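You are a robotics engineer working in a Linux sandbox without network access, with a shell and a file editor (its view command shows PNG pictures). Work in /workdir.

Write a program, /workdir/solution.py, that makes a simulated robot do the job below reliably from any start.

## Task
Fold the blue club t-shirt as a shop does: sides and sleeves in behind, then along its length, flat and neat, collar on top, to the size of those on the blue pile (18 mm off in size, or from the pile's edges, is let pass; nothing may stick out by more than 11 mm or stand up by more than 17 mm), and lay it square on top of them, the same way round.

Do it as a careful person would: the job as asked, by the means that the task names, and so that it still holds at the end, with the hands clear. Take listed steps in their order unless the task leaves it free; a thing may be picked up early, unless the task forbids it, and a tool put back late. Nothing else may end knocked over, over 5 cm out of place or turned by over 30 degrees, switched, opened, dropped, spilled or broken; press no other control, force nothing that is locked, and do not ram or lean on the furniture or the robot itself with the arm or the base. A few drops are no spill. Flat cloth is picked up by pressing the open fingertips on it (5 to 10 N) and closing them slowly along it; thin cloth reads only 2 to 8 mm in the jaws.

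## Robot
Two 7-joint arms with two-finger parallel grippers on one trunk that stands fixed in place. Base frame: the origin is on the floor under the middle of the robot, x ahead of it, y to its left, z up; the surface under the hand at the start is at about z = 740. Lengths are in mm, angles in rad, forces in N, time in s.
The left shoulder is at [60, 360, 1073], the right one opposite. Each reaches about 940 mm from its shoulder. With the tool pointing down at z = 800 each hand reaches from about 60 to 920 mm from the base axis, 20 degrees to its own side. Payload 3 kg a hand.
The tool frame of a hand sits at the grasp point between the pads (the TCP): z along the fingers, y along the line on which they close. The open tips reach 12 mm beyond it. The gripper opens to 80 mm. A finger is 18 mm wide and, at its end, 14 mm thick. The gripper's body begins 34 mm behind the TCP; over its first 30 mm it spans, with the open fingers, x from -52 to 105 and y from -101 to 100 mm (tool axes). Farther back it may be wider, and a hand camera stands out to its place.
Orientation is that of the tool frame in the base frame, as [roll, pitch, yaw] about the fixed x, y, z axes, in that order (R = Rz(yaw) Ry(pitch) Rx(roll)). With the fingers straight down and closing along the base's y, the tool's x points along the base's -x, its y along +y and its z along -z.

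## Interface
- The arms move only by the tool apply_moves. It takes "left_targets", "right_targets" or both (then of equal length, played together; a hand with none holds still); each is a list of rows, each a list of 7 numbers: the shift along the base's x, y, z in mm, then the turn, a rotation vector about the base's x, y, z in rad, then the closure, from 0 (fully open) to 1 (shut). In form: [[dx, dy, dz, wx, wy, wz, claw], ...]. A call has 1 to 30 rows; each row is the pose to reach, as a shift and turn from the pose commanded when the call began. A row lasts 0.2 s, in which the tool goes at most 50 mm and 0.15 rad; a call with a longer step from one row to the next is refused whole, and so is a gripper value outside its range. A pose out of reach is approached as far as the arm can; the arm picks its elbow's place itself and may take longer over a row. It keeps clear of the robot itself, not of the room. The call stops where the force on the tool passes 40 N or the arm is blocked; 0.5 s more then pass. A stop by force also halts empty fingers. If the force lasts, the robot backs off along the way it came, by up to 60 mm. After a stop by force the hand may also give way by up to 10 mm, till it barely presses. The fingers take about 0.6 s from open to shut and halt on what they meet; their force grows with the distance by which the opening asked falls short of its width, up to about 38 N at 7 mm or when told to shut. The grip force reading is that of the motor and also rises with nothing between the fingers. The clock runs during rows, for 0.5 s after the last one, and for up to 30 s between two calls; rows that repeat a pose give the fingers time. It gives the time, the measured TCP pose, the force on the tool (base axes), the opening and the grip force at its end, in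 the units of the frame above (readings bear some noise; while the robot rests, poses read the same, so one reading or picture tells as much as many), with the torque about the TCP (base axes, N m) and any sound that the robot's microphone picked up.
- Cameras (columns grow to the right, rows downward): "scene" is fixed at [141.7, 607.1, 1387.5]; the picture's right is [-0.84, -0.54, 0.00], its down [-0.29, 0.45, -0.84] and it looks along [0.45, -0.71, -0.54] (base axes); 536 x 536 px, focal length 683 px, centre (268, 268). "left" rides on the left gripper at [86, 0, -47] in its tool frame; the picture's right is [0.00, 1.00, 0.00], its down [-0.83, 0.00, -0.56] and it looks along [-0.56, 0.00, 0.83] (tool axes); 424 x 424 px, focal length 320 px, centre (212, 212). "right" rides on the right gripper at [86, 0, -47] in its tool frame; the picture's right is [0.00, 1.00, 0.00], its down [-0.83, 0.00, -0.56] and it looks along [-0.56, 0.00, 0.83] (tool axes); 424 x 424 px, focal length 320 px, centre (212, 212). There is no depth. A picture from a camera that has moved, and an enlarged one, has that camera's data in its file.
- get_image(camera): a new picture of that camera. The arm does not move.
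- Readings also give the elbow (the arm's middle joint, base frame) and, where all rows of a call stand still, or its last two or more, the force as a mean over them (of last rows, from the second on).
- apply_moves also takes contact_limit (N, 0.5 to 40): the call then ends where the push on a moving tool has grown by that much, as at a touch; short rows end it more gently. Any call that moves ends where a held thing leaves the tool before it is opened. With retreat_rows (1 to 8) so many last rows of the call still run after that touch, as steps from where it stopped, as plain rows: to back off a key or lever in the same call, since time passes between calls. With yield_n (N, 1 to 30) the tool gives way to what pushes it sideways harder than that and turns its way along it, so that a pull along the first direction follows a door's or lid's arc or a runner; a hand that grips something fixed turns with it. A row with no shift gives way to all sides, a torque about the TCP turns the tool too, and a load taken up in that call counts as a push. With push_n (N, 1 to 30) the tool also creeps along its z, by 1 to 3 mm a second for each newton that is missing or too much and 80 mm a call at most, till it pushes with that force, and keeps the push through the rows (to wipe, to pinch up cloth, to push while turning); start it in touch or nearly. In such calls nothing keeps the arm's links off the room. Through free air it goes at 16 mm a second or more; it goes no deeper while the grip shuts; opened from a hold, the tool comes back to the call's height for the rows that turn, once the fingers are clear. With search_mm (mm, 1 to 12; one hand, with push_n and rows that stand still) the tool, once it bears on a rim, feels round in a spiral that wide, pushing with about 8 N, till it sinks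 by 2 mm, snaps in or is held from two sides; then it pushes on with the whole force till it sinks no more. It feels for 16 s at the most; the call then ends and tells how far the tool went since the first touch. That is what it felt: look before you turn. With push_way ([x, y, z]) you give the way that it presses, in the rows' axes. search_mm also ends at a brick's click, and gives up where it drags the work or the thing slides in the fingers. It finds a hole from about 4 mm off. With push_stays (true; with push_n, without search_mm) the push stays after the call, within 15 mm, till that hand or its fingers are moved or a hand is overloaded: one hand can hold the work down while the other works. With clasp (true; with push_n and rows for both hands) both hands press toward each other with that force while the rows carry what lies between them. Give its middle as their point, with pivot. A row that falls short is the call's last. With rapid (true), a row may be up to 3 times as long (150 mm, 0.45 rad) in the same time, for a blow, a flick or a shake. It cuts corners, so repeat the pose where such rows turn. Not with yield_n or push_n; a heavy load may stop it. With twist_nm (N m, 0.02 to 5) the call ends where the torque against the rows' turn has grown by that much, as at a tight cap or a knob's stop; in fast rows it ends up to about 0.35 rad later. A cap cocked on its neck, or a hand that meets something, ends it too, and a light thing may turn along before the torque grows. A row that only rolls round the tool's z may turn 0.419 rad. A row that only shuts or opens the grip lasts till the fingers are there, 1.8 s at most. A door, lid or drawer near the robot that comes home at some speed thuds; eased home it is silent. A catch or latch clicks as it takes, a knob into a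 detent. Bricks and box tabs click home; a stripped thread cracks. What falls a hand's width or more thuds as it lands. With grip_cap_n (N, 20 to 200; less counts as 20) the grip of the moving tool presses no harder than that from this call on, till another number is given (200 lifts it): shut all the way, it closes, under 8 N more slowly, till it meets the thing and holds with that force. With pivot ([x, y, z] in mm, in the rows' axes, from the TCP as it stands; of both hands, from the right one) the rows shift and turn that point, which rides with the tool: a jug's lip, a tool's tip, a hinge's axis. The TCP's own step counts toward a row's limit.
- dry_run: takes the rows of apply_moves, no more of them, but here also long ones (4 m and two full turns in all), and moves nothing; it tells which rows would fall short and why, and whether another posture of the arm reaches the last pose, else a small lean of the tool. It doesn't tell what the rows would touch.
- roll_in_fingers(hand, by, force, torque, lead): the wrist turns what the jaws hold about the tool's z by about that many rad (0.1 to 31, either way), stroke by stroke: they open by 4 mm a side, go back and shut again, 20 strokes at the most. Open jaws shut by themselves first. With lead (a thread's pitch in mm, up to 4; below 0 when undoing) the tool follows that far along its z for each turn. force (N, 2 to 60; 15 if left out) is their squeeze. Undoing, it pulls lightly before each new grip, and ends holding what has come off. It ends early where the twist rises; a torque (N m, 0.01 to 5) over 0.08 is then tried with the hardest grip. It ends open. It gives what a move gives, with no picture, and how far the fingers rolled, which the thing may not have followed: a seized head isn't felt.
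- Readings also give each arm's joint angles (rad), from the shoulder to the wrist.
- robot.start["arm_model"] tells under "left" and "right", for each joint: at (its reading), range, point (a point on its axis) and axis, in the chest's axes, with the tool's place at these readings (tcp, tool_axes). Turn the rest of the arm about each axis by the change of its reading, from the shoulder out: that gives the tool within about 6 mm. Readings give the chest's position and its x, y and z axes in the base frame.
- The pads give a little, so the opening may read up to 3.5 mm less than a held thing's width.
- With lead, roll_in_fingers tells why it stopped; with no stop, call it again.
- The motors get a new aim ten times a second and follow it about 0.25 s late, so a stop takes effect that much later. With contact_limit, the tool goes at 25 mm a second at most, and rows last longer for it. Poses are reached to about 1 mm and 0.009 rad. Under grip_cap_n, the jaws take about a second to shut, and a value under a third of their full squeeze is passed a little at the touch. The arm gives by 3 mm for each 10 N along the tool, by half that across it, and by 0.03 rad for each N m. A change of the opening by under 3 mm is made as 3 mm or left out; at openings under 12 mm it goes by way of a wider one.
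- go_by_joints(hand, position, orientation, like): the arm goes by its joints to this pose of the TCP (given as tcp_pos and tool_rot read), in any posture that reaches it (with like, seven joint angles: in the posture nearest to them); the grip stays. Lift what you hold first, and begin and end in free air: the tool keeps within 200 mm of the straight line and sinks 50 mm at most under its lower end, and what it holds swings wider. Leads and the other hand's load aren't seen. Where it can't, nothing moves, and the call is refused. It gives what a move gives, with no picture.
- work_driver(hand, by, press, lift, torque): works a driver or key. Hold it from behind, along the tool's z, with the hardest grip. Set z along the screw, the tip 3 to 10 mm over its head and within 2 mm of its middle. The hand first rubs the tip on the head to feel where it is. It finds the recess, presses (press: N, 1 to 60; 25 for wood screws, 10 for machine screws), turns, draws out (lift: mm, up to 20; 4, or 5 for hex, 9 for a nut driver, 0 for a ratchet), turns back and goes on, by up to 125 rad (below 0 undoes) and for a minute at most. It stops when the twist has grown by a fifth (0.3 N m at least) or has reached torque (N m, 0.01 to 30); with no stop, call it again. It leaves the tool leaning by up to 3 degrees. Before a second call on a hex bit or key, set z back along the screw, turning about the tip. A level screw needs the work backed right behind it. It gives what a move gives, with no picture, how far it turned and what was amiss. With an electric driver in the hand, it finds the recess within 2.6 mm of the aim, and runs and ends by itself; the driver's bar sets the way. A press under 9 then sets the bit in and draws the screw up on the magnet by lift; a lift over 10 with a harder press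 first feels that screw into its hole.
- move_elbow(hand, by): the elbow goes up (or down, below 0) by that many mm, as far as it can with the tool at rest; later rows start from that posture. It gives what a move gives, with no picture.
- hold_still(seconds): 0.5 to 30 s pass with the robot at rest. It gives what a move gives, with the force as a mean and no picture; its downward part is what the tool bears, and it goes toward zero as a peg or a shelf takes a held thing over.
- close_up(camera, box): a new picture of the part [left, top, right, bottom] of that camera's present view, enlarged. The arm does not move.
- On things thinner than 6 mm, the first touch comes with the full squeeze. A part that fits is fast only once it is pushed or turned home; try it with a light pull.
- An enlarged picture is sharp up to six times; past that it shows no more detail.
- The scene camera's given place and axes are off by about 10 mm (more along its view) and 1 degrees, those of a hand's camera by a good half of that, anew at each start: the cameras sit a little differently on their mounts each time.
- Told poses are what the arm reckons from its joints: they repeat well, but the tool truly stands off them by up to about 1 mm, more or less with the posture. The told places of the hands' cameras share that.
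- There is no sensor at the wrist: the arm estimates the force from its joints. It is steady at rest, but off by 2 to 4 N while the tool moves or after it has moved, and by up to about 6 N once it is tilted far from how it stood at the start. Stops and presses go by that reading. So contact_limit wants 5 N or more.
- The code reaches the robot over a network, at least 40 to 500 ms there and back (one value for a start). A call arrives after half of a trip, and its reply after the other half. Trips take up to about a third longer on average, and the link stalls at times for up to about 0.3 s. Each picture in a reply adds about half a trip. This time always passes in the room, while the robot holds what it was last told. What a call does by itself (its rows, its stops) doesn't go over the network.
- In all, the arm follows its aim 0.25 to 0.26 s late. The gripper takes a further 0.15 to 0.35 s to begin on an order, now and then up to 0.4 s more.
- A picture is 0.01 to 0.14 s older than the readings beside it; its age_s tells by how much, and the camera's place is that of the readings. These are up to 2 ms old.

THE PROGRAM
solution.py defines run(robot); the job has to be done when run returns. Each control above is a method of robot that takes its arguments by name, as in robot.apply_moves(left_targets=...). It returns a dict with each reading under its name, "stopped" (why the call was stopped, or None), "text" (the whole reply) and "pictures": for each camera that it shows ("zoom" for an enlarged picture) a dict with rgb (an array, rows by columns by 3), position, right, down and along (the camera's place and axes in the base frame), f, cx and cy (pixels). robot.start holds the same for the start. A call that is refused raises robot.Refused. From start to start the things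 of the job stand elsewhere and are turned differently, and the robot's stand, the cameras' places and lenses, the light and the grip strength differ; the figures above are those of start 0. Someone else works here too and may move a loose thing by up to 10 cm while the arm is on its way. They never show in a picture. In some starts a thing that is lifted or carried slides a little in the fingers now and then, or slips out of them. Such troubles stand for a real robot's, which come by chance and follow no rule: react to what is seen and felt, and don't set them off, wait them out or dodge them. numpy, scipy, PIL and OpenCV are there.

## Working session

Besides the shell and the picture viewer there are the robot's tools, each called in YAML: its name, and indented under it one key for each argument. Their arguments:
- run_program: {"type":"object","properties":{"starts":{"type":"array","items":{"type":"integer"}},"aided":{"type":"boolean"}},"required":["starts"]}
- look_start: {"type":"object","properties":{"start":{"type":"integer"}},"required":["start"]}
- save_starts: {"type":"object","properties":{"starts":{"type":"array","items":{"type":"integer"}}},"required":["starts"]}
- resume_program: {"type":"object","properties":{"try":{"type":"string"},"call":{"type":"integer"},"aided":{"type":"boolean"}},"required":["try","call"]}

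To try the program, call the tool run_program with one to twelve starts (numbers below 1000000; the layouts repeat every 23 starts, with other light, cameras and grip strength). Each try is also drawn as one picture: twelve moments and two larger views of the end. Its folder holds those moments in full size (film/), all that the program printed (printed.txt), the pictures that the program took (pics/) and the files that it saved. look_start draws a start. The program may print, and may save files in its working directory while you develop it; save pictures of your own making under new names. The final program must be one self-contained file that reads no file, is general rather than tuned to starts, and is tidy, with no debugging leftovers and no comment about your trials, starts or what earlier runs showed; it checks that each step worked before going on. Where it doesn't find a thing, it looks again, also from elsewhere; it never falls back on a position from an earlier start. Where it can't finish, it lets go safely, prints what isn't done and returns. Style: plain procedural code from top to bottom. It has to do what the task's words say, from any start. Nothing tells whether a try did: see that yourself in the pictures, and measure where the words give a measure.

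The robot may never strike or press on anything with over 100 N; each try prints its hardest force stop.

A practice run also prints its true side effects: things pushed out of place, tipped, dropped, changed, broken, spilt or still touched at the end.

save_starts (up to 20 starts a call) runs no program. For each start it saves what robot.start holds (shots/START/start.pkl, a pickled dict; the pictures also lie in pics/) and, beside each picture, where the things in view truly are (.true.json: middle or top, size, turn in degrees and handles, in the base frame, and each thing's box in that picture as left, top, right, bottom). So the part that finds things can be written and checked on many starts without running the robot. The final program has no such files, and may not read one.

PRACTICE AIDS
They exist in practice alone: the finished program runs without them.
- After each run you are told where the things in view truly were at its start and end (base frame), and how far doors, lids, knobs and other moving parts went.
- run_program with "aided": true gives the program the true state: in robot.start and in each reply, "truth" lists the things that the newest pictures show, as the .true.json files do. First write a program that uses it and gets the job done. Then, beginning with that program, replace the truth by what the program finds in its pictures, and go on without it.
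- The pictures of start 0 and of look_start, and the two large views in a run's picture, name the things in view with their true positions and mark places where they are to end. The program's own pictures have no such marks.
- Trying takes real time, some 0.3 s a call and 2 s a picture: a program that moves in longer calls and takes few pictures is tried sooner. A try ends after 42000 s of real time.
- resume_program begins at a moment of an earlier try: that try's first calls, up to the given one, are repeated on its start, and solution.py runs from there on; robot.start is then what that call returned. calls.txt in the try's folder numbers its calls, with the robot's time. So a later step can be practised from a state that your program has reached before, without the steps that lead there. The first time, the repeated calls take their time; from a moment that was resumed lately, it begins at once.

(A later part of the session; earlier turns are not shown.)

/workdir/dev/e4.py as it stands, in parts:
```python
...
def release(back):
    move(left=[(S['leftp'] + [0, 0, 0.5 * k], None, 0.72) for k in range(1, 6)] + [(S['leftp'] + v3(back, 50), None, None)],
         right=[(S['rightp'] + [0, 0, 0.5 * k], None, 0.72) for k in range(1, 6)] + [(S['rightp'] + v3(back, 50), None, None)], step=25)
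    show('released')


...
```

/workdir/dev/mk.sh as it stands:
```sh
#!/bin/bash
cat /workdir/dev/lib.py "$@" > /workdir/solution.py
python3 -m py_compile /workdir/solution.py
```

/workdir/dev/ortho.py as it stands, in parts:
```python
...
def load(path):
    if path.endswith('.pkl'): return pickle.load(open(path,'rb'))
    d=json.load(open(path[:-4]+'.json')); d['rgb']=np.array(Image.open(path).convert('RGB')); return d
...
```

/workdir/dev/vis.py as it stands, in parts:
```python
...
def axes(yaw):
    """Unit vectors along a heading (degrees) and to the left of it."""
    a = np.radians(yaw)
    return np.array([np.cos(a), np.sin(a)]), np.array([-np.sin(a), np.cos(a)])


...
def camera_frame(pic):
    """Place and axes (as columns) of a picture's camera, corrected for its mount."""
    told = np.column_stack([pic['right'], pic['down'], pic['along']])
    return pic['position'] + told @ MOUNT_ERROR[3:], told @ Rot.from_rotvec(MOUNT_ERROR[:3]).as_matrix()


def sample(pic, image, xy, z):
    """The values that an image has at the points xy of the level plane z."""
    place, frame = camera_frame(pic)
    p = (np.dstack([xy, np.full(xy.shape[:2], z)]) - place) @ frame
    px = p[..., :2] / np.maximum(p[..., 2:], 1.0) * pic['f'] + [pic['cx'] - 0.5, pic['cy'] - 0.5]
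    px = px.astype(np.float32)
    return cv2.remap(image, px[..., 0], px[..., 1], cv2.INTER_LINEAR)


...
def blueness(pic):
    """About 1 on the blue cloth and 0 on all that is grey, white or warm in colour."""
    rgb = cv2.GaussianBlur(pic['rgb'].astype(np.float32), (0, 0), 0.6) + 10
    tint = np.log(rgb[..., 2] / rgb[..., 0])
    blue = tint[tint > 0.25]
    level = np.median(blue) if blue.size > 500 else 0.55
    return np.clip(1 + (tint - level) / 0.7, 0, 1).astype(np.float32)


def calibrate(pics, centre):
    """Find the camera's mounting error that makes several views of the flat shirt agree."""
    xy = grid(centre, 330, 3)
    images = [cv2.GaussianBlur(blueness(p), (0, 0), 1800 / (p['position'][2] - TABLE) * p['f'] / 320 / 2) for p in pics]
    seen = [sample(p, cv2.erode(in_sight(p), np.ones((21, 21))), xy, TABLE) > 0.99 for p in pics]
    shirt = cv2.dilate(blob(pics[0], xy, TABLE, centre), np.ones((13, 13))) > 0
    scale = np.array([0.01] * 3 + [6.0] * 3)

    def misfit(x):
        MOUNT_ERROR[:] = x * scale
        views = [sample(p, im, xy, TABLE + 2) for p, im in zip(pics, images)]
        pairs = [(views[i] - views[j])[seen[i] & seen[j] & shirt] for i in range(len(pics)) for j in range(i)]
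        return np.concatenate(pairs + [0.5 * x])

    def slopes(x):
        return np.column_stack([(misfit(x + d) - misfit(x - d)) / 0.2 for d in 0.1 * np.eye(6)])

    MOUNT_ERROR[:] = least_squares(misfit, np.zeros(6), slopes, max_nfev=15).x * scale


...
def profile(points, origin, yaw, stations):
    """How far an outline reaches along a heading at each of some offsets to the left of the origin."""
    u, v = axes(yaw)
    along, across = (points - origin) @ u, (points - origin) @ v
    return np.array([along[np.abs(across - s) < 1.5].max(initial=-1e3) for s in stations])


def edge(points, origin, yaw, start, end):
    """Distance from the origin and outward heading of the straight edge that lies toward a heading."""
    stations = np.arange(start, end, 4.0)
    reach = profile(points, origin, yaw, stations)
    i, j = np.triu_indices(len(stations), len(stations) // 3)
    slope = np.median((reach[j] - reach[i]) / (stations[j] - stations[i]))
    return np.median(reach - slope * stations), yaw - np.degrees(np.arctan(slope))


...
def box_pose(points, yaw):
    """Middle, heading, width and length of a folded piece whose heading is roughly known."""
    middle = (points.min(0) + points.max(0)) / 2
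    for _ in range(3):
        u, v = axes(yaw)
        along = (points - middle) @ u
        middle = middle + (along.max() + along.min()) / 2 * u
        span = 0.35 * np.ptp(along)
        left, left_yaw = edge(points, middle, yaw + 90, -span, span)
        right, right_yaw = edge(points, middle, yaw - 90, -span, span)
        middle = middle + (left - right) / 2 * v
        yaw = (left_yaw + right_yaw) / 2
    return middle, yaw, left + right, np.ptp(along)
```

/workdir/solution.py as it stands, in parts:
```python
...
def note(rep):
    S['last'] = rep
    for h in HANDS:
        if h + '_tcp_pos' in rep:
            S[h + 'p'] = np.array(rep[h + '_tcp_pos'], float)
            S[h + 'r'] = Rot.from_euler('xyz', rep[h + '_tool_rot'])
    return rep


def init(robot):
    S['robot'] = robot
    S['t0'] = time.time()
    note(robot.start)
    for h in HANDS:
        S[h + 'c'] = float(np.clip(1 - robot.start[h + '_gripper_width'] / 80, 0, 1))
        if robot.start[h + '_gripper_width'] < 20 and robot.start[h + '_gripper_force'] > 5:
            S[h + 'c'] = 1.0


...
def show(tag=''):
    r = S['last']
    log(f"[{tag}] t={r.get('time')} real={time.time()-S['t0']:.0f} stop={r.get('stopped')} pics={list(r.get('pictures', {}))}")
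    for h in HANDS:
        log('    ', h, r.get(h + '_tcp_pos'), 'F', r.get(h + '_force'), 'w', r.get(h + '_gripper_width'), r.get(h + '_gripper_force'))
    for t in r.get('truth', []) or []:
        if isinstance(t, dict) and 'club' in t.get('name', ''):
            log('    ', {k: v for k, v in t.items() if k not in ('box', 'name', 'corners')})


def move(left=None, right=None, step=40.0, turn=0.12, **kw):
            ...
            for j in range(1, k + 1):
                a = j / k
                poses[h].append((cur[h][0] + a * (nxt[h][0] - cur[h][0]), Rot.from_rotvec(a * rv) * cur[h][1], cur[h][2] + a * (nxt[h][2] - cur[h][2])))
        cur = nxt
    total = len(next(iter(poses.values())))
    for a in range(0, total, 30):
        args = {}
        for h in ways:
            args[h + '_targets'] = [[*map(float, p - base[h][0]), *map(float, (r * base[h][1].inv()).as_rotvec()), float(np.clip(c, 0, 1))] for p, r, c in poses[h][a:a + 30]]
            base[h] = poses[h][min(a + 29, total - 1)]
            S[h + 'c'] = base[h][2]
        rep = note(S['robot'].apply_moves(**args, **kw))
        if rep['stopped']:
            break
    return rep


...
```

```bash
cd /workdir/dev; cat > main.py <<'EOF'
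"""Fold a spread t-shirt as a shop does and lay it on the pile.

A hand's pose is seven numbers: x, y, z, the yaw of the jaws in degrees, the way the fingers lean
(a level vector, in degrees) and the closure. u runs from the hem to the collar, v to the left of u.
"""
import cv2
import numpy as np
from scipy.optimize import least_squares
from scipy.spatial.transform import Rotation as Rot

TABLE = 740.0
TOUCH = TABLE + 15          # height of the TCP when the tips press on one layer of cloth
PILE_TOP = TABLE + 41
SHOULDER = {'left': np.array([60.0, 360.0]), 'right': np.array([60.0, -360.0])}
SIDE = {'left': 1, 'right': -1}
DOWN = Rot.from_matrix(np.diag([-1.0, 1.0, -1.0]))
CAMERA_AT = np.array([86.0, 0.0, -47.0])
CAMERA_TILT = 34.0

POSE = {}
READING = {}
MOUNT_ERROR = {'left': np.zeros(6), 'right': np.zeros(6)}


class Trouble(Exception):
    """A step did not work and could not be made good."""


# ---------------------------------------------------------------- geometry

def axes(yaw):
    """Unit vectors along a heading (degrees) and to the left of it."""
    a = np.radians(yaw)
    return np.array([np.cos(a), np.sin(a)]), np.array([-np.sin(a), np.cos(a)])


def heading(direction):
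    return float(np.degrees(np.arctan2(direction[1], direction[0])))


def spot(origin, yaw, along, across):
    u, v = axes(yaw)
    return origin + along * u + across * v


def leaning(lean):
    return Rot.from_rotvec(np.radians([lean[1], -lean[0], 0.0]))


def rotation(pose):
    return leaning(pose[4:6]) * Rot.from_euler('z', pose[3], degrees=True) * DOWN


# ---------------------------------------------------------------- moving

def take_readings(reply):
    READING.update(reply)
    for hand, side in SIDE.items():
        turn = Rot.from_euler('xyz', reply[hand + '_tool_rot'])
        fingers = turn.apply([0, 0, 1])
        lean = fingers[:2] * np.degrees(np.arccos(np.clip(-fingers[2], -1, 1))) / max(np.hypot(*fingers[:2]), 1e-9)
        yaw = heading((leaning(lean).inv() * turn).apply([-1, 0, 0]))
        yaw = (yaw + 65 * side + 180) % 360 - 180 - 65 * side
        closure = POSE[hand][6] if hand in POSE else 1 - reply[hand + '_gripper_width'] / 80
        POSE[hand] = np.array([*reply[hand + '_tcp_pos'], yaw, *lean, closure])


def pose(hand, xy=None, z=None, yaw=None, lean=None, opening=None):
    """The hand's present pose with some parts of it changed."""
    new = POSE[hand].copy()
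    for part, value in ((slice(0, 2), xy), (2, z), (3, yaw), (slice(4, 6), lean)):
        if value is not None:
            new[part] = value
    if opening is not None:
        new[6] = 1 - opening / 80
    return new


def move(robot, ways, step=48.0, **options):
    """Play a list of poses for each hand together; tell whether the last ones were reached."""
    hands = list(ways)
    marks = np.array([[POSE[hand], *ways[hand]] for hand in hands]).swapaxes(0, 1)
    rows = []
    for a, b in zip(marks, marks[1:]):
        turn = np.abs(b - a)[:, 3] + np.linalg.norm((b - a)[:, 4:6], axis=1)
        count = int(max(np.linalg.norm((b - a)[:, :3], axis=1).max() / step, turn.max() / 8)) + 1
        rows += [a + (b - a) * k / count for k in range(1, count + 1)]
    before = marks[0]
    for first in range(0, len(rows), 30):
        part = rows[first:first + 30]
        targets = {hand + '_targets': [[*(row[i, :3] - before[i, :3]).tolist(),
                                        *(rotation(row[i]) * rotation(before[i]).inv()).as_rotvec().tolist(),
                                        float(np.clip(row[i, 6], 0, 1))] for row in part]
                   for i, hand in enumerate(hands)}
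        before = part[-1]
        for i, hand in enumerate(hands):
            POSE[hand][6] = before[i, 6]
        try:
            reply = robot.apply_moves(**targets, **options)
        except robot.Refused as why:  #DEV
            log('REFUSED', why)  #DEV
            take_readings(robot.hold_still(seconds=0.5))  #DEV
            return False  #DEV
        except robot.Refused:
            take_readings(robot.hold_still(seconds=0.5))
            return False
        take_readings(reply)
        if reply['stopped'] or 'out of reach' in reply['text']: log('   !!', reply['stopped'], [l for l in reply['text'].split('\n') if 'reach' in l], np.round(before[:, :6]).tolist())  #DEV
        if reply['stopped'] or any(np.linalg.norm(POSE[hand][:3] - before[i, :3]) > 15 for i, hand in enumerate(hands)):
            return False
    return True


def travel(robot, ways):
    """Move through free air; where the straight way is barred, go by the joints."""
    for _ in range(2):
        if move(robot, ways):
            return True
        ways = {hand: way[-1:] for hand, way in ways.items()}
        for hand, (goal,) in ways.items():
            above = goal[:3] + [0, 0, max(0.0, TABLE + 200 - goal[2])]
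            try:
                move(robot, {hand: [pose(hand, z=max(POSE[hand][2], TABLE + 200))]})
                take_readings(robot.go_by_joints(hand=hand, position=above.tolist(),
                                                 orientation=rotation(goal).as_euler('xyz').tolist()))
            except robot.Refused:
                take_readings(robot.hold_still(seconds=0.5))
    return False


def parked(hand):
    return pose(hand, (380, 560 * SIDE[hand]), TABLE + 320, lean=(0, 0), opening=80)


def other(hand):
    return 'left' if hand == 'right' else 'right'


# ---------------------------------------------------------------- seeing

def picture(robot, hand):
    pic = dict(robot.get_image(camera=hand)['pictures'][hand], hand=hand)
    pic['blue'] = blueness(pic['rgb'])
    return pic


def look_down(robot, hand, xy, height, yaw=None, tilt=CAMERA_TILT):
    """Take a picture with a hand's camera at some height over a place, the other hand out of the way."""
    yaw = -180 * SIDE[hand] if yaw is None else yaw
    goal = pose(hand, yaw=yaw, lean=-tilt * axes(yaw)[0], opening=80)
    goal[:3] = [*xy, TABLE + height] - rotation(goal).apply(CAMERA_AT)
    travel(robot, {hand: [goal], other(hand): [parked(other(hand))]})
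    return picture(robot, hand)


def blueness(rgb):
    """About 1 on the blue cloth and 0 on all that is grey, white or warm in colour."""
    rgb = cv2.GaussianBlur(rgb.astype(np.float32), (0, 0), 0.6) + 10
    tint = np.log(rgb[..., 2] / rgb[..., 0])
    blue = tint[tint > 0.25]
    level = np.median(blue) if blue.size > 500 else 0.55
    return np.clip(1 + (tint - level) / 0.7, 0, 1).astype(np.float32)


def in_sight(pic, margin):
    """1 where a picture shows the room, 0 near its rim and behind the open fingers."""
    h, w = pic['rgb'].shape[:2]
    seen = np.zeros((h, w), np.float32)
    seen[1:-1, 1:-1] = 1
    seen[int(0.73 * h):, :int(0.24 * w)] = 0
    seen[int(0.73 * h):, int(0.76 * w):] = 0
    return cv2.erode(seen, np.ones((2 * margin + 1,) * 2))


def grid(centre, half, step):
    steps = np.arange(-half, half + step, step)
    return np.dstack(np.meshgrid(centre[0] + steps, centre[1] + steps, indexing='ij'))


def sample(pic, image, xy, z):
    """The values that an image has at the points xy of the level plane z."""
    error = MOUNT_ERROR[pic['hand']]
    told = np.column_stack([pic['right'], pic['down'], pic['along']])
    place, frame = pic['position'] + told @ error[3:], told @ Rot.from_rotvec(error[:3]).as_matrix()
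    p = (np.dstack([xy, np.full(xy.shape[:2], z)]) - place) @ frame
    px = (p[..., :2] / np.maximum(p[..., 2:], 1.0) * pic['f'] + [pic['cx'] - 0.5, pic['cy'] - 0.5]).astype(np.float32)
    return cv2.remap(image, px[..., 0], px[..., 1], cv2.INTER_LINEAR)


def patch(pic, xy, z, near, area=(15000, 1e6)):
    """Filled mask, over the points xy, of the blue patch of some size that lies nearest to a place."""
    step = xy[1, 0, 0] - xy[0, 0, 0]
    mask = (sample(pic, pic['blue'], xy, z) > 0.5).astype(np.uint8)
    found = [c for c in cv2.findContours(mask, cv2.RETR_EXTERNAL, cv2.CHAIN_APPROX_NONE)[0]
             if area[0] < cv2.contourArea(c) * step ** 2 < area[1]]
    mask[:] = 0
    if found:
        at = tuple(map(float, (near - xy[0, 0])[::-1] / step))
        cv2.drawContours(mask, [max(found, key=lambda c: cv2.pointPolygonTest(c, at, True))], -1, 1, -1)
    return mask


def outline(pic, near, z, area):
    """Points round the blue thing nearest to a place (None if there is none), and whether all of it shows."""
    xy = grid(near, 520, 1)
    mask = patch(pic, xy, z, near, area)
    if not mask.any():
        return None, False
    blur = int(round(1.5 * (pic['position'][2] - z) / pic['f']))
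    mask = cv2.dilate(mask, cv2.getStructuringElement(cv2.MORPH_ELLIPSE, (2 * blur + 1,) * 2))
    rim = mask > cv2.erode(mask, np.ones((3, 3)))
    return xy[rim], bool(sample(pic, in_sight(pic, 1), xy, z)[rim].min() > 0.5)


def middle_of(points):
    return (points.min(0) + points.max(0)) / 2


def survey(robot, hand, near, z, height, area, what):
    """Outline of a blue thing, seen whole from straight above; looks round about where it isn't found."""
    around = [(0, 0), (0, -150), (0, 150), (-120, 0), (120, 0)]
    at = np.array(near, float)
    for _ in range(7):
        pic = look_down(robot, hand, at - (0.1 * height, 0), height)
        points, whole = outline(pic, at, z, area)
        keep(pic, what)  #DEV
        if points is None:
            around = around[1:] + around[:1]
            at = np.array(near, float) + around[0]
        elif whole and np.linalg.norm(middle_of(points) - at) < 0.15 * height:
            return points
        else:
            at = middle_of(points)
    raise Trouble(f'the {what} was not found')


def calibrate(robot, hand, centre):
    """Find the mounting error of a hand's camera that makes three views of the spread shirt agree."""
    side = SIDE[hand]
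    y = side * max(side * centre[1], 30)
    pics = [look_down(robot, hand, (430, y + 60 * side), 520, 0, 28),
            look_down(robot, hand, (centre[0], y + 120 * side), 390, -90 * side, 25),
            look_down(robot, hand, (centre[0] - 60, y), 580)]
    xy = grid(centre, 330, 3)
    images = [cv2.GaussianBlur(p['blue'], (0, 0), 2.8 * p['f'] / (p['position'][2] - TABLE)) for p in pics]
    shirt = cv2.dilate(patch(pics[-1], xy, TABLE, centre), np.ones((13, 13))) > 0
    seen = [shirt & (sample(p, in_sight(p, 10), xy, TABLE) > 0.99) for p in pics]
    scale = np.array([0.01] * 3 + [6.0] * 3)

    def misfit(x):
        MOUNT_ERROR[hand] = x * scale
        views = [sample(p, image, xy, TABLE + 2) for p, image in zip(pics, images)]
        return np.concatenate([(views[i] - views[j])[seen[i] & seen[j]] for i in range(3) for j in range(i)] + [0.5 * x])

    def slopes(x):
        return np.column_stack([(misfit(x + d) - misfit(x - d)) / 0.2 for d in 0.1 * np.eye(6)])

    fit = least_squares(misfit, np.zeros(6), slopes, max_nfev=15).x
    log('calibrate', hand, np.round(fit, 2))  #DEV
    MOUNT_ERROR[hand] = fit * scale
    return np.abs(fit).max() < 4.5


def profile(points, origin, yaw, stations):
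    """How far an outline reaches along a heading at each of some offsets to the left of the origin."""
    u, v = axes(yaw)
    along, across = (points - origin) @ u, (points - origin) @ v
    return np.array([along[np.abs(across - s) < 1.5].max(initial=-1e3) for s in stations])


def edge(points, origin, yaw, start, end):
    """Distance from the origin and outward heading of the straight edge that lies toward a heading."""
    stations = np.arange(start, end, 4.0)
    reach = profile(points, origin, yaw, stations)
    i, j = np.triu_indices(len(stations), len(stations) // 3)
    slope = np.median((reach[j] - reach[i]) / (stations[j] - stations[i]))
    return np.median(reach - slope * stations), yaw - np.degrees(np.arctan(slope))


def spread_pose(points):
    """Middle of the hem, heading, width at the hem and length of the spread shirt."""
    hem = points.mean(0)
    stations = np.arange(-300, 300, 10.0)
    yaw = min(np.arange(-90, 90, 2.0), key=lambda a: np.minimum(
        np.abs(profile(points, hem, a + 90, stations) - profile(points, hem, a - 90, -stations)), 40).sum())
    for _ in range(2):
        hem = spot(hem, yaw, -edge(points, hem, yaw + 180, -140, 140)[0], 0)
        left, left_yaw = edge(points, hem, yaw + 90, -240, -20)
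        right, right_yaw = edge(points, hem, yaw - 90, 20, 240)
        hem = spot(hem, yaw, 0, (left - right) / 2)
        yaw = (left_yaw + right_yaw) / 2
    return hem, yaw, left + right, ((points - hem) @ axes(yaw)[0]).max()


def box_pose(points, yaw):
    """Middle, heading, width and length of a folded piece whose heading is roughly known."""
    middle = middle_of(points)
    for _ in range(3):
        along = (points - middle) @ axes(yaw)[0]
        middle = spot(middle, yaw, (along.max() + along.min()) / 2, 0)
        span = 0.35 * np.ptp(along)
        left, left_yaw = edge(points, middle, yaw + 90, -span, span)
        right, right_yaw = edge(points, middle, yaw - 90, -span, span)
        middle = spot(middle, yaw, 0, (left - right) / 2)
        yaw = (left_yaw + right_yaw) / 2
    return middle, yaw, left + right, np.ptp(along)


# ---------------------------------------------------------------- handling cloth

def lean_for(hand, xy, yaw):
    """A lean along the fingers' width that brings a far place within reach."""
    out = xy - SHOULDER[hand]
    way = axes(yaw)[0]
    way = way * np.sign(way @ out)
    return way * np.clip(0.35 * (np.linalg.norm(out) - 775), 0, 18)


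def pinch(robot, places, yaws, opening, force, floor=TOUCH):
    """Press the open tips on the cloth at some places and close them."""
    above = {hand: pose(hand, xy, floor + 110, yaws[hand], lean_for(hand, xy, yaws[hand]), opening)
             for hand, xy in places.items()}
    if not travel(robot, {hand: [goal] for hand, goal in above.items()}):
        raise Trouble('the hands could not reach the shirt')
    move(robot, {hand: [pose(hand, xy, floor + 20)] for hand, xy in places.items()})
    move(robot, {hand: [pose(hand, xy, floor + 2)] for hand, xy in places.items()}, step=10, contact_limit=6)
    press = dict(push_n=force, push_way=[0, 0, -1])
    if V.get('cap'): press['grip_cap_n'] = V['cap']  #DEV
    move(robot, {hand: [pose(hand)] * 3 + [pose(hand, opening=0)] for hand in places}, **press)
    show('pinched')  #DEV
    if any(READING[h + '_gripper_force'] < 15 for h in places) and V.get('fix'):  #DEV
        if V['fix'] == 1: move(robot, {h: [pose(h)] for h in places}, grip_cap_n=25)  #DEV
        if V['fix'] == 2: move(robot, {h: [pose(h, opening=1 if READING[h + '_gripper_force'] < 15 else 0), pose(h)] for h in places})  #DEV
        show('fixed')  #DEV


def carry(robot, ways, step=25):
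    """Move held cloth through lists of (place, height)."""
    return move(robot, {hand: [pose(hand, xy, z) for xy, z in way] for hand, way in ways.items()}, step=step)


def release(robot, hands, opening=22):
    move(robot, {hand: [pose(hand, opening=opening)] for hand in hands})
    move(robot, {hand: [pose(hand, z=POSE[hand][2] + 40), pose(hand, z=POSE[hand][2] + 110)] for hand in hands}, step=36)
    show('released')  #DEV


def fold_side(robot, line, goal, side):
    """Lift the shirt by a fold line, let the side hang, and lay the line down at the goal with the side behind."""
    yaw = heading(line['left'] - line['right'])
    u, v = axes(yaw)
    out = side * v
    pinch(robot, line, {'left': yaw - 180, 'right': yaw}, 30, 7)
    taut = {hand: xy + 2 * SIDE[hand] * u for hand, xy in line.items()}
    carry(robot, {hand: [(xy - 15 * out, TOUCH + 28), (xy - 175 * out, TOUCH + 190)] for hand, xy in taut.items()}, 30)
    show('top')  #DEV
    turn = heading(goal['left'] - goal['right']) - yaw
    ways = {}
    for hand, xy in taut.items():
        end, end_yaw = goal[hand] + xy - line[hand], POSE[hand][3] + turn
        ways[hand] = [pose(hand, xy - 10 * out, TOUCH + 14), pose(hand, end, TOUCH + 6, end_yaw, lean_for(hand, end, end_yaw))]
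    move(robot, ways, step=25)
    show('laid')  #DEV
    release(robot, line)


def across(middle, yaw, width):
    """Places and yaws for both hands just inside the edges of a strip."""
    return ({hand: spot(middle, yaw, 0, side * (width / 2 - 24)) for hand, side in SIDE.items()},
            {hand: yaw - 90 * side for hand, side in SIDE.items()})


def tuck_hem(robot, hem, yaw, width, depth):
    """Turn the last part of the strip under, so that the fold can be rolled on from there."""
    u = axes(yaw)[0]
    places, yaws = across(hem + depth * u, yaw, width)
    pinch(robot, places, yaws, V['topen'], 9)
    carry(robot, {hand: [(xy + 10 * u, TOUCH + 24), (xy + (depth + 5) * u, TOUCH + depth + 14)] for hand, xy in places.items()})
    side_view(robot, 'tucktop')  #DEV
    carry(robot, {hand: [(xy + (depth - 10) * u, TOUCH + depth), (xy, TOUCH + 9)] for hand, xy in places.items()})
    show('tucked')  #DEV
    release(robot, places)


def roll_fold(robot, crease, yaw, width, travel_by):
    """Draw the crease over the tucked hem toward the robot till the lower half lies straight behind."""
    u = axes(yaw)[0]
    places, yaws = across(crease, yaw, width)
    pinch(robot, places, yaws, V['ropen'], 9)
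    h = V['h']
    carry(robot, {hand: [(xy - 10 * u, TOUCH + 24), (xy - 0.3 * travel_by * u, TOUCH + h), (xy - 0.6 * travel_by * u, TOUCH + h)]
                  for hand, xy in places.items()})
    show('mid'); side_view(robot, 'rollmid')  #DEV
    carry(robot, {hand: [(xy - (travel_by - 20) * u, TOUCH + 30), (xy - travel_by * u, TOUCH + 13)] for hand, xy in places.items()})
    show('rolled')  #DEV
    release(robot, places)


def tow_path(start, start_yaw, end, end_yaw, trail=190.0):
    """Places and headings of a pinch that tows a piece of cloth so that it ends in line."""
    a, b = axes(start_yaw)[0], axes(end_yaw)[0]
    p, q = start - trail * a, end - trail * b
    reach = np.linalg.norm(q - p) / 3
    knots = np.array([p, p + reach * a, q - 1.3 * reach * b, q])
    path = []
    for t in np.linspace(0, 1, 200):
        at = np.array([(1 - t) ** 3, 3 * t * (1 - t) ** 2, 3 * t * t * (1 - t), t ** 3]) @ knots
        way = np.array([(1 - t) ** 2, 2 * t * (1 - t), t * t]) @ np.diff(knots, axis=0)
        path.append([*(at + trail * way / np.linalg.norm(way)), heading(way)])
    return np.array(path)


def tow_onto_pile(robot, bundle, pile):
    middle, yaw, width, _ = bundle
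    grip = np.array([V['pu'], V['inset'] - width / 2])
    start, end = spot(middle, yaw, *grip), spot(pile[0], pile[1], *grip)
    pinch(robot, {'right': start}, {'right': yaw + V['jaw']}, V['gopen'], V['gforce'], TOUCH + 6)
    keep(picture(robot, 'right'), 'grip')  #DEV
    path = tow_path(start, yaw + heading(grip), end, pile[1] + heading(grip))
    gone = np.r_[0, np.cumsum(np.linalg.norm(np.diff(path[:, :2], axis=0), axis=1))]
    total = gone[-1]
    stations = np.linspace(0, total, int(total / 22) + 1)[1:]
    heights = np.interp(stations, [0, 30, total - 380, total - 260, total - 90, total],
                        [TOUCH + 14, TOUCH + 35, TOUCH + 35, PILE_TOP + V['lift'], PILE_TOP + V['lift'], PILE_TOP + 26])
    way = []
    for s, z in zip(stations, heights):
        x, y, towards = (np.interp(s, gone, column) for column in path.T)
        way.append(pose('right', (x, y), z, towards - heading(grip) + V['jaw']))
    eye = np.array([pile[0][0] + 40, pile[0][1] + 620])  #DEV
    aim(robot, 'left', [min(eye[0], 700), eye[1] + 100, 1000], [*(pile[0] + (0, 120)), 780])  #DEV
    for a, b in [(0, -11), (-11, -7), (-7, -3), (-3, None)]:  #DEV
        move(robot, {'right': way[a:b]}, step=45)  #DEV
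        show('tow'); keep(picture(robot, 'left'), 'tow'); side_view(robot, 'tow')  #DEV
    release(robot, ['right'], V['gopen'])
    keep(picture(robot, 'left'), 'tow')  #DEV


# ---------------------------------------------------------------- the job

SHIRT_AREA = (75000, 300000)
FOLDED_AREA = (25000, 75000)


def do_job(robot):
    shirt = middle_of(survey(robot, 'left', (540, 30), TABLE + 2, 600, SHIRT_AREA, 'shirt'))
    calibrate(robot, 'right', shirt)
    pile = box_pose(survey(robot, 'right', (620, -450), PILE_TOP - 9, 450, FOLDED_AREA, 'pile'), 0)
    log('pile', pile, [t for t in TRUTH.values() if 'folded' in t['name']])  #DEV
    calibrate(robot, 'left', shirt)
    hem, yaw, spread, length = spread_pose(survey(robot, 'left', shirt, TABLE + 2, 600, SHIRT_AREA, 'shirt'))
    log('spread', hem, yaw, spread, length)  #DEV
    show('flat')  #DEV

    width = pile[2] + 6
    depth = V['a']
    marks = {'left': (length - 47, width / 2), 'right': (14, width / 2 - 3)}
    line = {hand: spot(hem, yaw, *mark) for hand, mark in marks.items()}
    strip_yaw = 7.0
    goal_hem = np.array([max(552 - 2 * depth, hem[0] - 20), 120.0])
    while True:
        goal = {hand: spot(goal_hem, strip_yaw, *mark) for hand, mark in marks.items()}
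        if all(d[1] > max(40, 1.2 * abs(d[0])) for d in (goal[hand] - line[hand] for hand in line)):
            break
        goal_hem[1] += 5
    log('goal', goal_hem)  #DEV
    fold_side(robot, line, goal, 1)

    points = survey(robot, 'left', spot(goal_hem, strip_yaw, length / 2, -80), TABLE + 6, 540, SHIRT_AREA, 'shirt')
    yaw = edge(points, goal_hem, strip_yaw + 90, -length + 60, -10)[1] - 90
    hem = spot(goal_hem, yaw, -edge(points, goal_hem, yaw + 180, -90, 90)[0], 0)
    hem = spot(hem, yaw, 0, edge(points, hem, yaw + 90, -length + 60, -10)[0] - width / 2)
    log('half', hem, yaw, edge(points, hem, yaw - 90, 20, 240), profile(points, hem, yaw + 90, -np.arange(10, 460, 40)).round())  #DEV
    line = {'left': spot(hem, yaw, length - 47, -width / 2), 'right': spot(hem, yaw, 14, -width / 2 + 6)}
    fold_side(robot, line, {hand: spot(xy, yaw, 0, -3) for hand, xy in line.items()}, -1)

    points = survey(robot, 'left', spot(hem, yaw, length / 2, 0), TABLE + 8, 480, SHIRT_AREA, 'shirt')
    middle, yaw, wide, long = box_pose(points, yaw)
    report('strip', points, middle, yaw, wide, long)  #DEV
    hem = spot(middle, yaw, -edge(points, middle, yaw + 180, -80, 80)[0], 0)
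    tuck_hem(robot, hem, yaw, wide, depth)

    points = survey(robot, 'left', spot(middle, yaw, depth / 2 - 20, 0), TABLE + 10, 420, (50000, 120000), 'shirt')
    middle, yaw, wide, long = box_pose(points, yaw)
    report('tucked', points, middle, yaw, wide, long)  #DEV
    tucked = length - 12 - long
    crease = long / 2 - (length / 2 + 4)
    roll_fold(robot, spot(middle, yaw, crease, 0), yaw, wide, crease - (tucked - long / 2) + length / 2 - 11)

    points = survey(robot, 'left', spot(middle, yaw, tucked - long / 2 - 130, 0), TABLE + 14, 360, FOLDED_AREA, 'shirt')
    bundle = box_pose(points, yaw)
    report('bundle', points, *bundle)  #DEV
    aim(robot, 'left', [*spot(bundle[0], bundle[1], 0, 400), 880], [*bundle[0], 750]); keep(picture(robot, 'left'), 'side')  #DEV
    log('CHECKPOINT', READING['time']); pickle.dump((bundle, pile, MOUNT_ERROR), open('state.pkl', 'wb'))  #DEV
    finish(robot, bundle, pile)


def finish(robot, bundle, pile):
    travel(robot, {'left': [parked('left')]})
    tow_onto_pile(robot, bundle, pile)
    points = survey(robot, 'right', pile[0], PILE_TOP + 12, 400, FOLDED_AREA, 'pile')
    report('placed', points, *box_pose(points, pile[1]))  #DEV
    aim(robot, 'right', [*spot(pile[0], pile[1], -60, 380), 900], [*pile[0], 780]); keep(picture(robot, 'right'), 'side')  #DEV
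    show('end')  #DEV


def run(robot):
    take_readings(robot.start)
    dev_start(robot)  #DEV
    try:
        do_job(robot)
    except Trouble as why:
        print('Not done:', why)
EOF
cat > hooks.py <<'EOF'


import pickle, time
V = {}
TRUTH = {}
DEV = {'n': 0, 't0': time.time()}


def log(*a):
    with open('log.txt', 'a') as f, np.printoptions(precision=1, suppress=True, linewidth=200):
        print(*[round(x, 1) if isinstance(x, float) else x for x in a], file=f)


def keep(pic, name):
    DEV['n'] += 1
    d = {k: v for k, v in pic.items() if k != 'blue'}
    d['err'] = MOUNT_ERROR.get(pic.get('hand'), np.zeros(6)).copy()
    pickle.dump(d, open(f"{DEV['n']:02d}_{name}.pkl", 'wb'))


def side_view(robot, name):
    keep(robot.get_image(camera='scene')['pictures']['scene'], name + 'S')


def show(tag):
    for t in READING.get('truth') or []:
        TRUTH[t['name'], round(t['centre'][2] / 10) if 'folded' in t['name'] else 0] = t
    t = TRUTH.get(('blue club t-shirt', 0), {})
    hands = ' '.join(f"{h[0].upper()}{np.round(POSE[h][:4]).astype(int).tolist()} w{READING[h + '_gripper_width']}/{READING[h + '_gripper_force']} Fz{READING[h + '_force'][2]}" for h in SIDE if POSE[h][2] < 1000)
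    log(f"[{tag}] t={READING['time']} real={time.time() - DEV['t0']:.0f}", hands, 'top', t.get('top_z'), 'c', [int(x) for x in t.get('centre', [])], 'neck', [int(x) for x in t.get('neck', [])], [[int(x) for x in c] for c in t.get('own_corners', [])])


def report(tag, points, middle, yaw, wide, long):
    show(tag)
    st = np.linspace(-long / 2 + 8, long / 2 - 35, 9)
    log('  ', tag, middle, yaw, wide, long, 'L', profile(points, middle, yaw + 90, -st).round(), 'R', profile(points, middle, yaw - 90, st).round())


def aim(robot, hand, eye, target):
    eye = np.array(eye, float); d = np.array(target, float) - eye
    tilt = np.degrees(np.arctan2(np.hypot(*d[:2]), -d[2]))
    yaw = heading(d)
    yaw = (yaw + 65 * SIDE[hand] + 180) % 360 - 180 - 65 * SIDE[hand]
    goal = pose(hand, yaw=yaw, lean=(tilt - CAMERA_TILT) * axes(yaw)[0], opening=80)
    goal[:3] = eye - rotation(goal).apply(CAMERA_AT)
    mid = goal.copy(); mid[2] = max(goal[2], 950)
    move(robot, {hand: [mid, goal]})


def dev_start(robot):
    key = robot.start['left_tcp_pos'][:2] + robot.start['right_tcp_pos'][:2]
    V.update(BASE)
    if VARIANTS:
        k = min(VARIANTS, key=lambda s: np.abs(np.array(KEYS[s]) - key).sum())
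        V.update(VARIANTS[k])
    log(V)
    show('start')
EOF
cat > mk.py <<'EOF'
import sys, pickle, py_compile
cfg = open(sys.argv[1]).read()
ns = {}
exec(cfg.split('#CODE')[0], ns)
keys = {}
for s in ns['VARIANTS']:
    st = pickle.load(open(f'/workdir/shots/{s}/start.pkl', 'rb'))
    keys[s] = list(st['left_tcp_pos'][:2]) + list(st['right_tcp_pos'][:2])
open('/workdir/solution.py', 'w').write(open('/workdir/dev/main.py').read() + open('/workdir/dev/hooks.py').read() + f'\nKEYS = {keys}\n' + cfg)
py_compile.compile('/workdir/solution.py', doraise=True)
print(list(keys))
EOF
cat > c1.py <<'EOF'
BASE = dict(a=108, h=80, topen=40, ropen=44, pu=20, inset=32, jaw=180, gopen=55, gforce=9, lift=70, cap=0, fix=0)
T2 = dict(inset=12, gopen=60)
T3 = dict(inset=22, jaw=90, gopen=60)
VARIANTS = {
    0: dict(),
    1: dict(a=140, fix=1, **T2),
    3: dict(a=125, h=120, fix=2, **T3),
    4: dict(h=50, cap=30, lift=110),
    5: dict(a=108, h=120, fix=1, lift=110, **T2),
    7: dict(a=140, h=50, ropen=55, cap=30, lift=110, **T3),
    9: dict(a=160, ropen=55, fix=2, gopen=70, inset=38),
    12: dict(a=125, ropen=55, cap=30, inset=4, gopen=60),
    14: dict(a=125, h=50, fix=1, gopen=75, inset=22, jaw=90),
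    18: dict(a=140, h=120, fix=2, gopen=45, inset=26, lift=50),
    19: dict(a=125, cap=30, topen=48, lift=50, **T2),
    22: dict(a=108, h=150, fix=1, topen=48, pu=70, inset=24, jaw=220, gopen=60),
}
EOF
python3 mk.py c1.py; cat > fake.py <<'EOF'
# offline smoke test: ideal robot, synthetic top views
import sys, os, importlib.util, pickle, numpy as np, cv2
from scipy.spatial.transform import Rotation as Rot
os.makedirs('/tmp/fake', exist_ok=True); os.chdir('/tmp/fake'); os.system('rm -f /tmp/fake/*')
spec = importlib.util.spec_from_file_location('sol', '/workdir/solution.py'); sol = importlib.util.module_from_spec(spec); spec.loader.exec_module(sol)
s = int(sys.argv[1])
class Robot:
    class Refused(Exception): pass
    def __init__(r):
        r.start = pickle.load(open(f'/workdir/shots/{s}/start.pkl', 'rb')); r.st = dict(r.start); r.stage = 0; r.held = {}; r.t = 0
        r.hem, r.yaw = np.array([300., 20.]), 4.0
        r.pile = (np.array([620., -450.]), 12.0)
        half = [(0, 182), (290, 182), (300, 222), (385, 274), (468, 107), (480, 75), (497, 60), (484, 0)]
        r.shape = half + [(a, -b) for a, b in half[::-1]]
    def reply(r):
        r.st.update(stopped=None, text='', time=round(r.t, 1)); return dict(r.st)
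    def hold_still(r, seconds): r.t += seconds; return r.reply()
    def apply_moves(r, left_targets=None, right_targets=None, **kw):
        done = False
        for h, rows in (('left', left_targets), ('right', right_targets)):
            if not rows: continue
            rows = np.array(rows); assert len(rows) <= 30
            full = np.vstack([np.zeros(7), rows])
            assert np.linalg.norm(np.diff(full[:, :3], axis=0), axis=1).max() <= 50, 'step'
            R = Rot.from_rotvec(full[:, 3:6]); assert (R[1:] * R[:-1].inv()).magnitude().max() <= 0.15, 'turn'
            r.st[h + '_tcp_pos'] = (np.array(r.st[h + '_tcp_pos']) + rows[-1, :3]).tolist()
            r.st[h + '_tool_rot'] = (R[-1] * Rot.from_euler('xyz', r.st[h + '_tool_rot'])).as_euler('xyz').tolist()
            p = np.array(r.st[h + '_tcp_pos'][:2])
            if rows[-1, 6] > 0.99:
                r.held.setdefault(h, p); r.st[h + '_gripper_width'] = 4.0 if r.stage < 2 else 7.0 if r.stage < 4 else 13.0; r.st[h + '_gripper_force'] = 25.0
            else:
                r.st[h + '_gripper_width'] = round(80 * (1 - rows[-1, 6]), 1); r.st[h + '_gripper_force'] = 0.0
                if h in r.held: done = True
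            n = len(rows)
        r.t += 0.2 * n + 0.7
        if done:
            L, Rr = (np.array(r.st[h + '_tcp_pos'][:2]) for h in ('left', 'right'))
            if r.stage == 0:
                r.yaw = sol.heading(L - Rr); r.hem = sol.spot(Rr, r.yaw, -14, -102); r.shape = [(a, min(b, 104)) for a, b in r.shape]
            if r.stage == 1: r.shape = [(a, max(b, -104)) for a, b in r.shape]
            if r.stage in (2, 3):
                cut = ((r.held['left'] + r.held['right']) / 2 - r.hem) @ sol.axes(r.yaw)[0]
                r.shape = [(max(a, cut), b) for a, b in r.shape]; r.hem = sol.spot((L + Rr) / 2, r.yaw, -cut - 18, 0)
            if r.stage == 4: r.yaw = r.pile[1]; r.hem = sol.spot(r.pile[0], r.yaw, -372, 0)
            r.stage += 1; r.held = {}
        return r.reply()
    def get_image(r, camera):
        h = camera if camera != 'scene' else 'left'
        R = Rot.from_euler('xyz', r.st[h + '_tool_rot']); a = np.radians(34)
        pic = dict(position=np.array(r.st[h + '_tcp_pos']) + R.apply([86, 0, -47]), right=R.apply([0, 1, 0]), down=R.apply([-np.cos(a), 0, -np.sin(a)]), along=R.apply([-np.sin(a), 0, np.cos(a)]), f=320, cx=212, cy=212)
        im = np.full((424, 424, 3), (190, 150, 100), np.uint8)
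        box = [(-117, -102), (-117, 102), (117, 102), (117, -102)]
        for pts in ([[*sol.spot(r.hem, r.yaw, *p), 742 if r.stage < 5 else 793] for p in r.shape], [[*sol.spot(*r.pile, *p), 772] for p in box]):
            q = (np.array(pts) - pic['position']) @ np.column_stack([pic['right'], pic['down'], pic['along']])
            if q[:, 2].min() > 20: cv2.fillPoly(im, [np.int32((q[:, :2] / q[:, 2:] * 320 + 211.5) * 16)], (80, 125, 150), cv2.LINE_AA, 4)
        pic['rgb'] = cv2.GaussianBlur(im, (0, 0), 1)
        return dict(r.reply(), pictures={camera: pic})
    def close_up(r, camera, box): return dict(r.reply(), pictures={'zoom': r.get_image(camera)['pictures'][camera]})
sol.run(Robot())
os.system('cut -c1-230 log.txt')
EOF
python3 fake.py 0
```

```text
[0, 1, 3, 4, 5, 7, 9, 12, 14, 18, 19, 22]
{'a': 108, 'h': 80, 'topen': 40, 'ropen': 44, 'pu': 20, 'inset': 32, 'jaw': 180, 'gopen': 55, 'gforce': 9, 'lift': 70, 'cap': 0, 'fix': 0}
[start] t=0.0 real=0  top None c [] neck [] []
calibrate right [ 0.   0.   0.2 -0.   0.   0.1]
pile (array([ 620., -450.]), np.float64(11.936310199908256), np.float64(207.4937961179367), np.float64(237.33067386662103)) []
calibrate left [ 0.1 -0.  -0.1  0.   0.1  0.1]
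spread [298.3  19.6] 4.1 368.3 500.6
[flat] t=34.9 real=2  top None c [] neck [] []
goal [336. 120.]
[pinched] t=43.7 real=2 L[743, 158, 757, -176] w4.0/25.0 Fz0.0 R[305, 124, 757, 4] w4.0/25.0 Fz0.0 top None c [] neck [] []
[top] t=46.4 real=2 L[759, -16, 945, -176] w4.0/25.0 Fz0.0 R[317, -50, 945, 4] w4.0/25.0 Fz0.0 top None c [] neck [] []
[laid] t=50.3 real=2 L[775, 281, 761, -173] w4.0/25.0 Fz0.0 R[335, 225, 761, 7] w4.0/25.0 Fz0.0 top None c [] neck [] []
[released] t=52.7 real=2 L[775, 281, 871, -173] w22.0/0.0 Fz0.0 R[335, 225, 871, 7] w22.0/0.0 Fz0.0 top None c [] neck [] []
half [333.6 119.4] 7.5 (np.float64(181.95415700005228), np.float64(-82.55222681193025)) [106. 107. 107. 107. 107. 106. 107. 107. 107. 107. 106. 107.]
[pinched] t=63.8 real=2 L[797, 73, 757, -173] w4.0/25.0 Fz0.0 R[361, 21, 757, 7] w4.0/25.0 Fz0.0 top None c [] neck [] []
[top] t=66.5 real=2 L[779, 247, 945, -173] w4.0/25.0 Fz0.0 R[338, 195, 945, 7] w4.0/25.0 Fz0.0 top None c [] neck [] []
[laid] t=69.4 real=2 L[800, 70, 761, -173] w4.0/25.0 Fz0.0 R[359, 18, 761, 7] w4.0/25.0 Fz0.0 top None c [] neck [] []
[released] t=71.8 real=2 L[800, 70, 871, -173] w22.0/0.0 Fz0.0 R[359, 18, 871, 7] w22.0/0.0 Fz0.0 top None c [] neck [] []
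[strip] t=75.1 real=2  top None c [] neck [] []
   strip [579.7 153.4] 7.4 208.5 493.2 L [104. 104. 104. 104. 104. 104. 104. 104. 104.] R [104. 104. 104. 104. 104. 104. 104. 105. 105.]
[pinched] t=82.9 real=2 L[432, 215, 757, -83] w7.0/25.0 Fz0.0 R[453, 56, 757, 97] w7.0/25.0 Fz0.0 top None c [] neck [] []
[tucked] t=87.1 real=2 L[432, 215, 764, -83] w7.0/25.0 Fz0.0 R[453, 56, 764, 97] w7.0/25.0 Fz0.0 top None c [] neck [] []
[released] t=89.5 real=2 L[432, 215, 874, -83] w22.0/0.0 Fz0.0 R[453, 56, 874, 97] w22.0/0.0 Fz0.0 top None c [] neck [] []
[tucked] t=93.6 real=2  top None c [] neck [] []
   tucked [615.8 158. ] 7.4 207.1 384.0 L [104. 103. 104. 104. 103. 104. 104. 104. 103.] R [103. 104. 104. 104. 103. 104. 104. 104. 103.]
[pinched] t=101.4 real=2 L[544, 229, 757, -83] w7.0/25.0 Fz0.0 R[564, 71, 757, 97] w7.0/25.0 Fz0.0 top None c [] neck [] []
[mid] t=103.9 real=2 L[386, 208, 835, -83] w7.0/25.0 Fz0.0 R[407, 51, 835, 97] w7.0/25.0 Fz0.0 top None c [] neck [] []
[rolled] t=105.8 real=2 L[282, 195, 768, -83] w7.0/25.0 Fz0.0 R[302, 37, 768, 97] w7.0/25.0 Fz0.0 top None c [] neck [] []
[released] t=108.2 real=2 L[282, 195, 878, -83] w22.0/0.0 Fz0.0 R[302, 37, 878, 97] w22.0/0.0 Fz0.0 top None c [] neck [] []
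[bundle] t=112.3 real=3  top None c [] neck [] []
   bundle [399.6 130. ] 7.5 204.2 251.1 L [102. 102. 102. 102. 102. 102. 102. 102. 102.] R [102. 102. 102. 102. 102. 102. 102. 102. 102.]
CHECKPOINT 117.2
[pinched] t=126.1 real=3 R[429, 63, 763, 187] w13.0/25.0 Fz0.0 top None c [] neck [] []
[tow] t=133.1 real=3 R[530, -302, 851, 183] w13.0/25.0 Fz0.0 top None c [] neck [] []
[tow] t=134.6 real=3 R[571, -382, 851, 186] w13.0/25.0 Fz0.0 top None c [] neck [] []
[tow] t=136.1 real=3 R[617, -459, 840, 189] w13.0/25.0 Fz0.0 top None c [] neck [] []
[tow] t=137.4 real=3 R[654, -514, 807, 192] w13.0/25.0 Fz0.0 top None c [] neck [] []
[released] t=139.8 real=3 R[654, -514, 917, 192] w55.0/0.0 Fz0.0 top None c [] neck [] []
[placed] t=142.5 real=3  top None c [] neck [] []
   placed [ 616.  -450.8] 11.9 211.3 260.1 L [105. 106. 106. 106. 106. 105. 106. 106. 106.] R [106. 106. 106. 105. 106. 105. 106. 106. 105.]
[end] t=151.5 real=3 R[517, -181, 917, -69] w80.0/0.0 Fz0.0 top None c [] neck [] []
```

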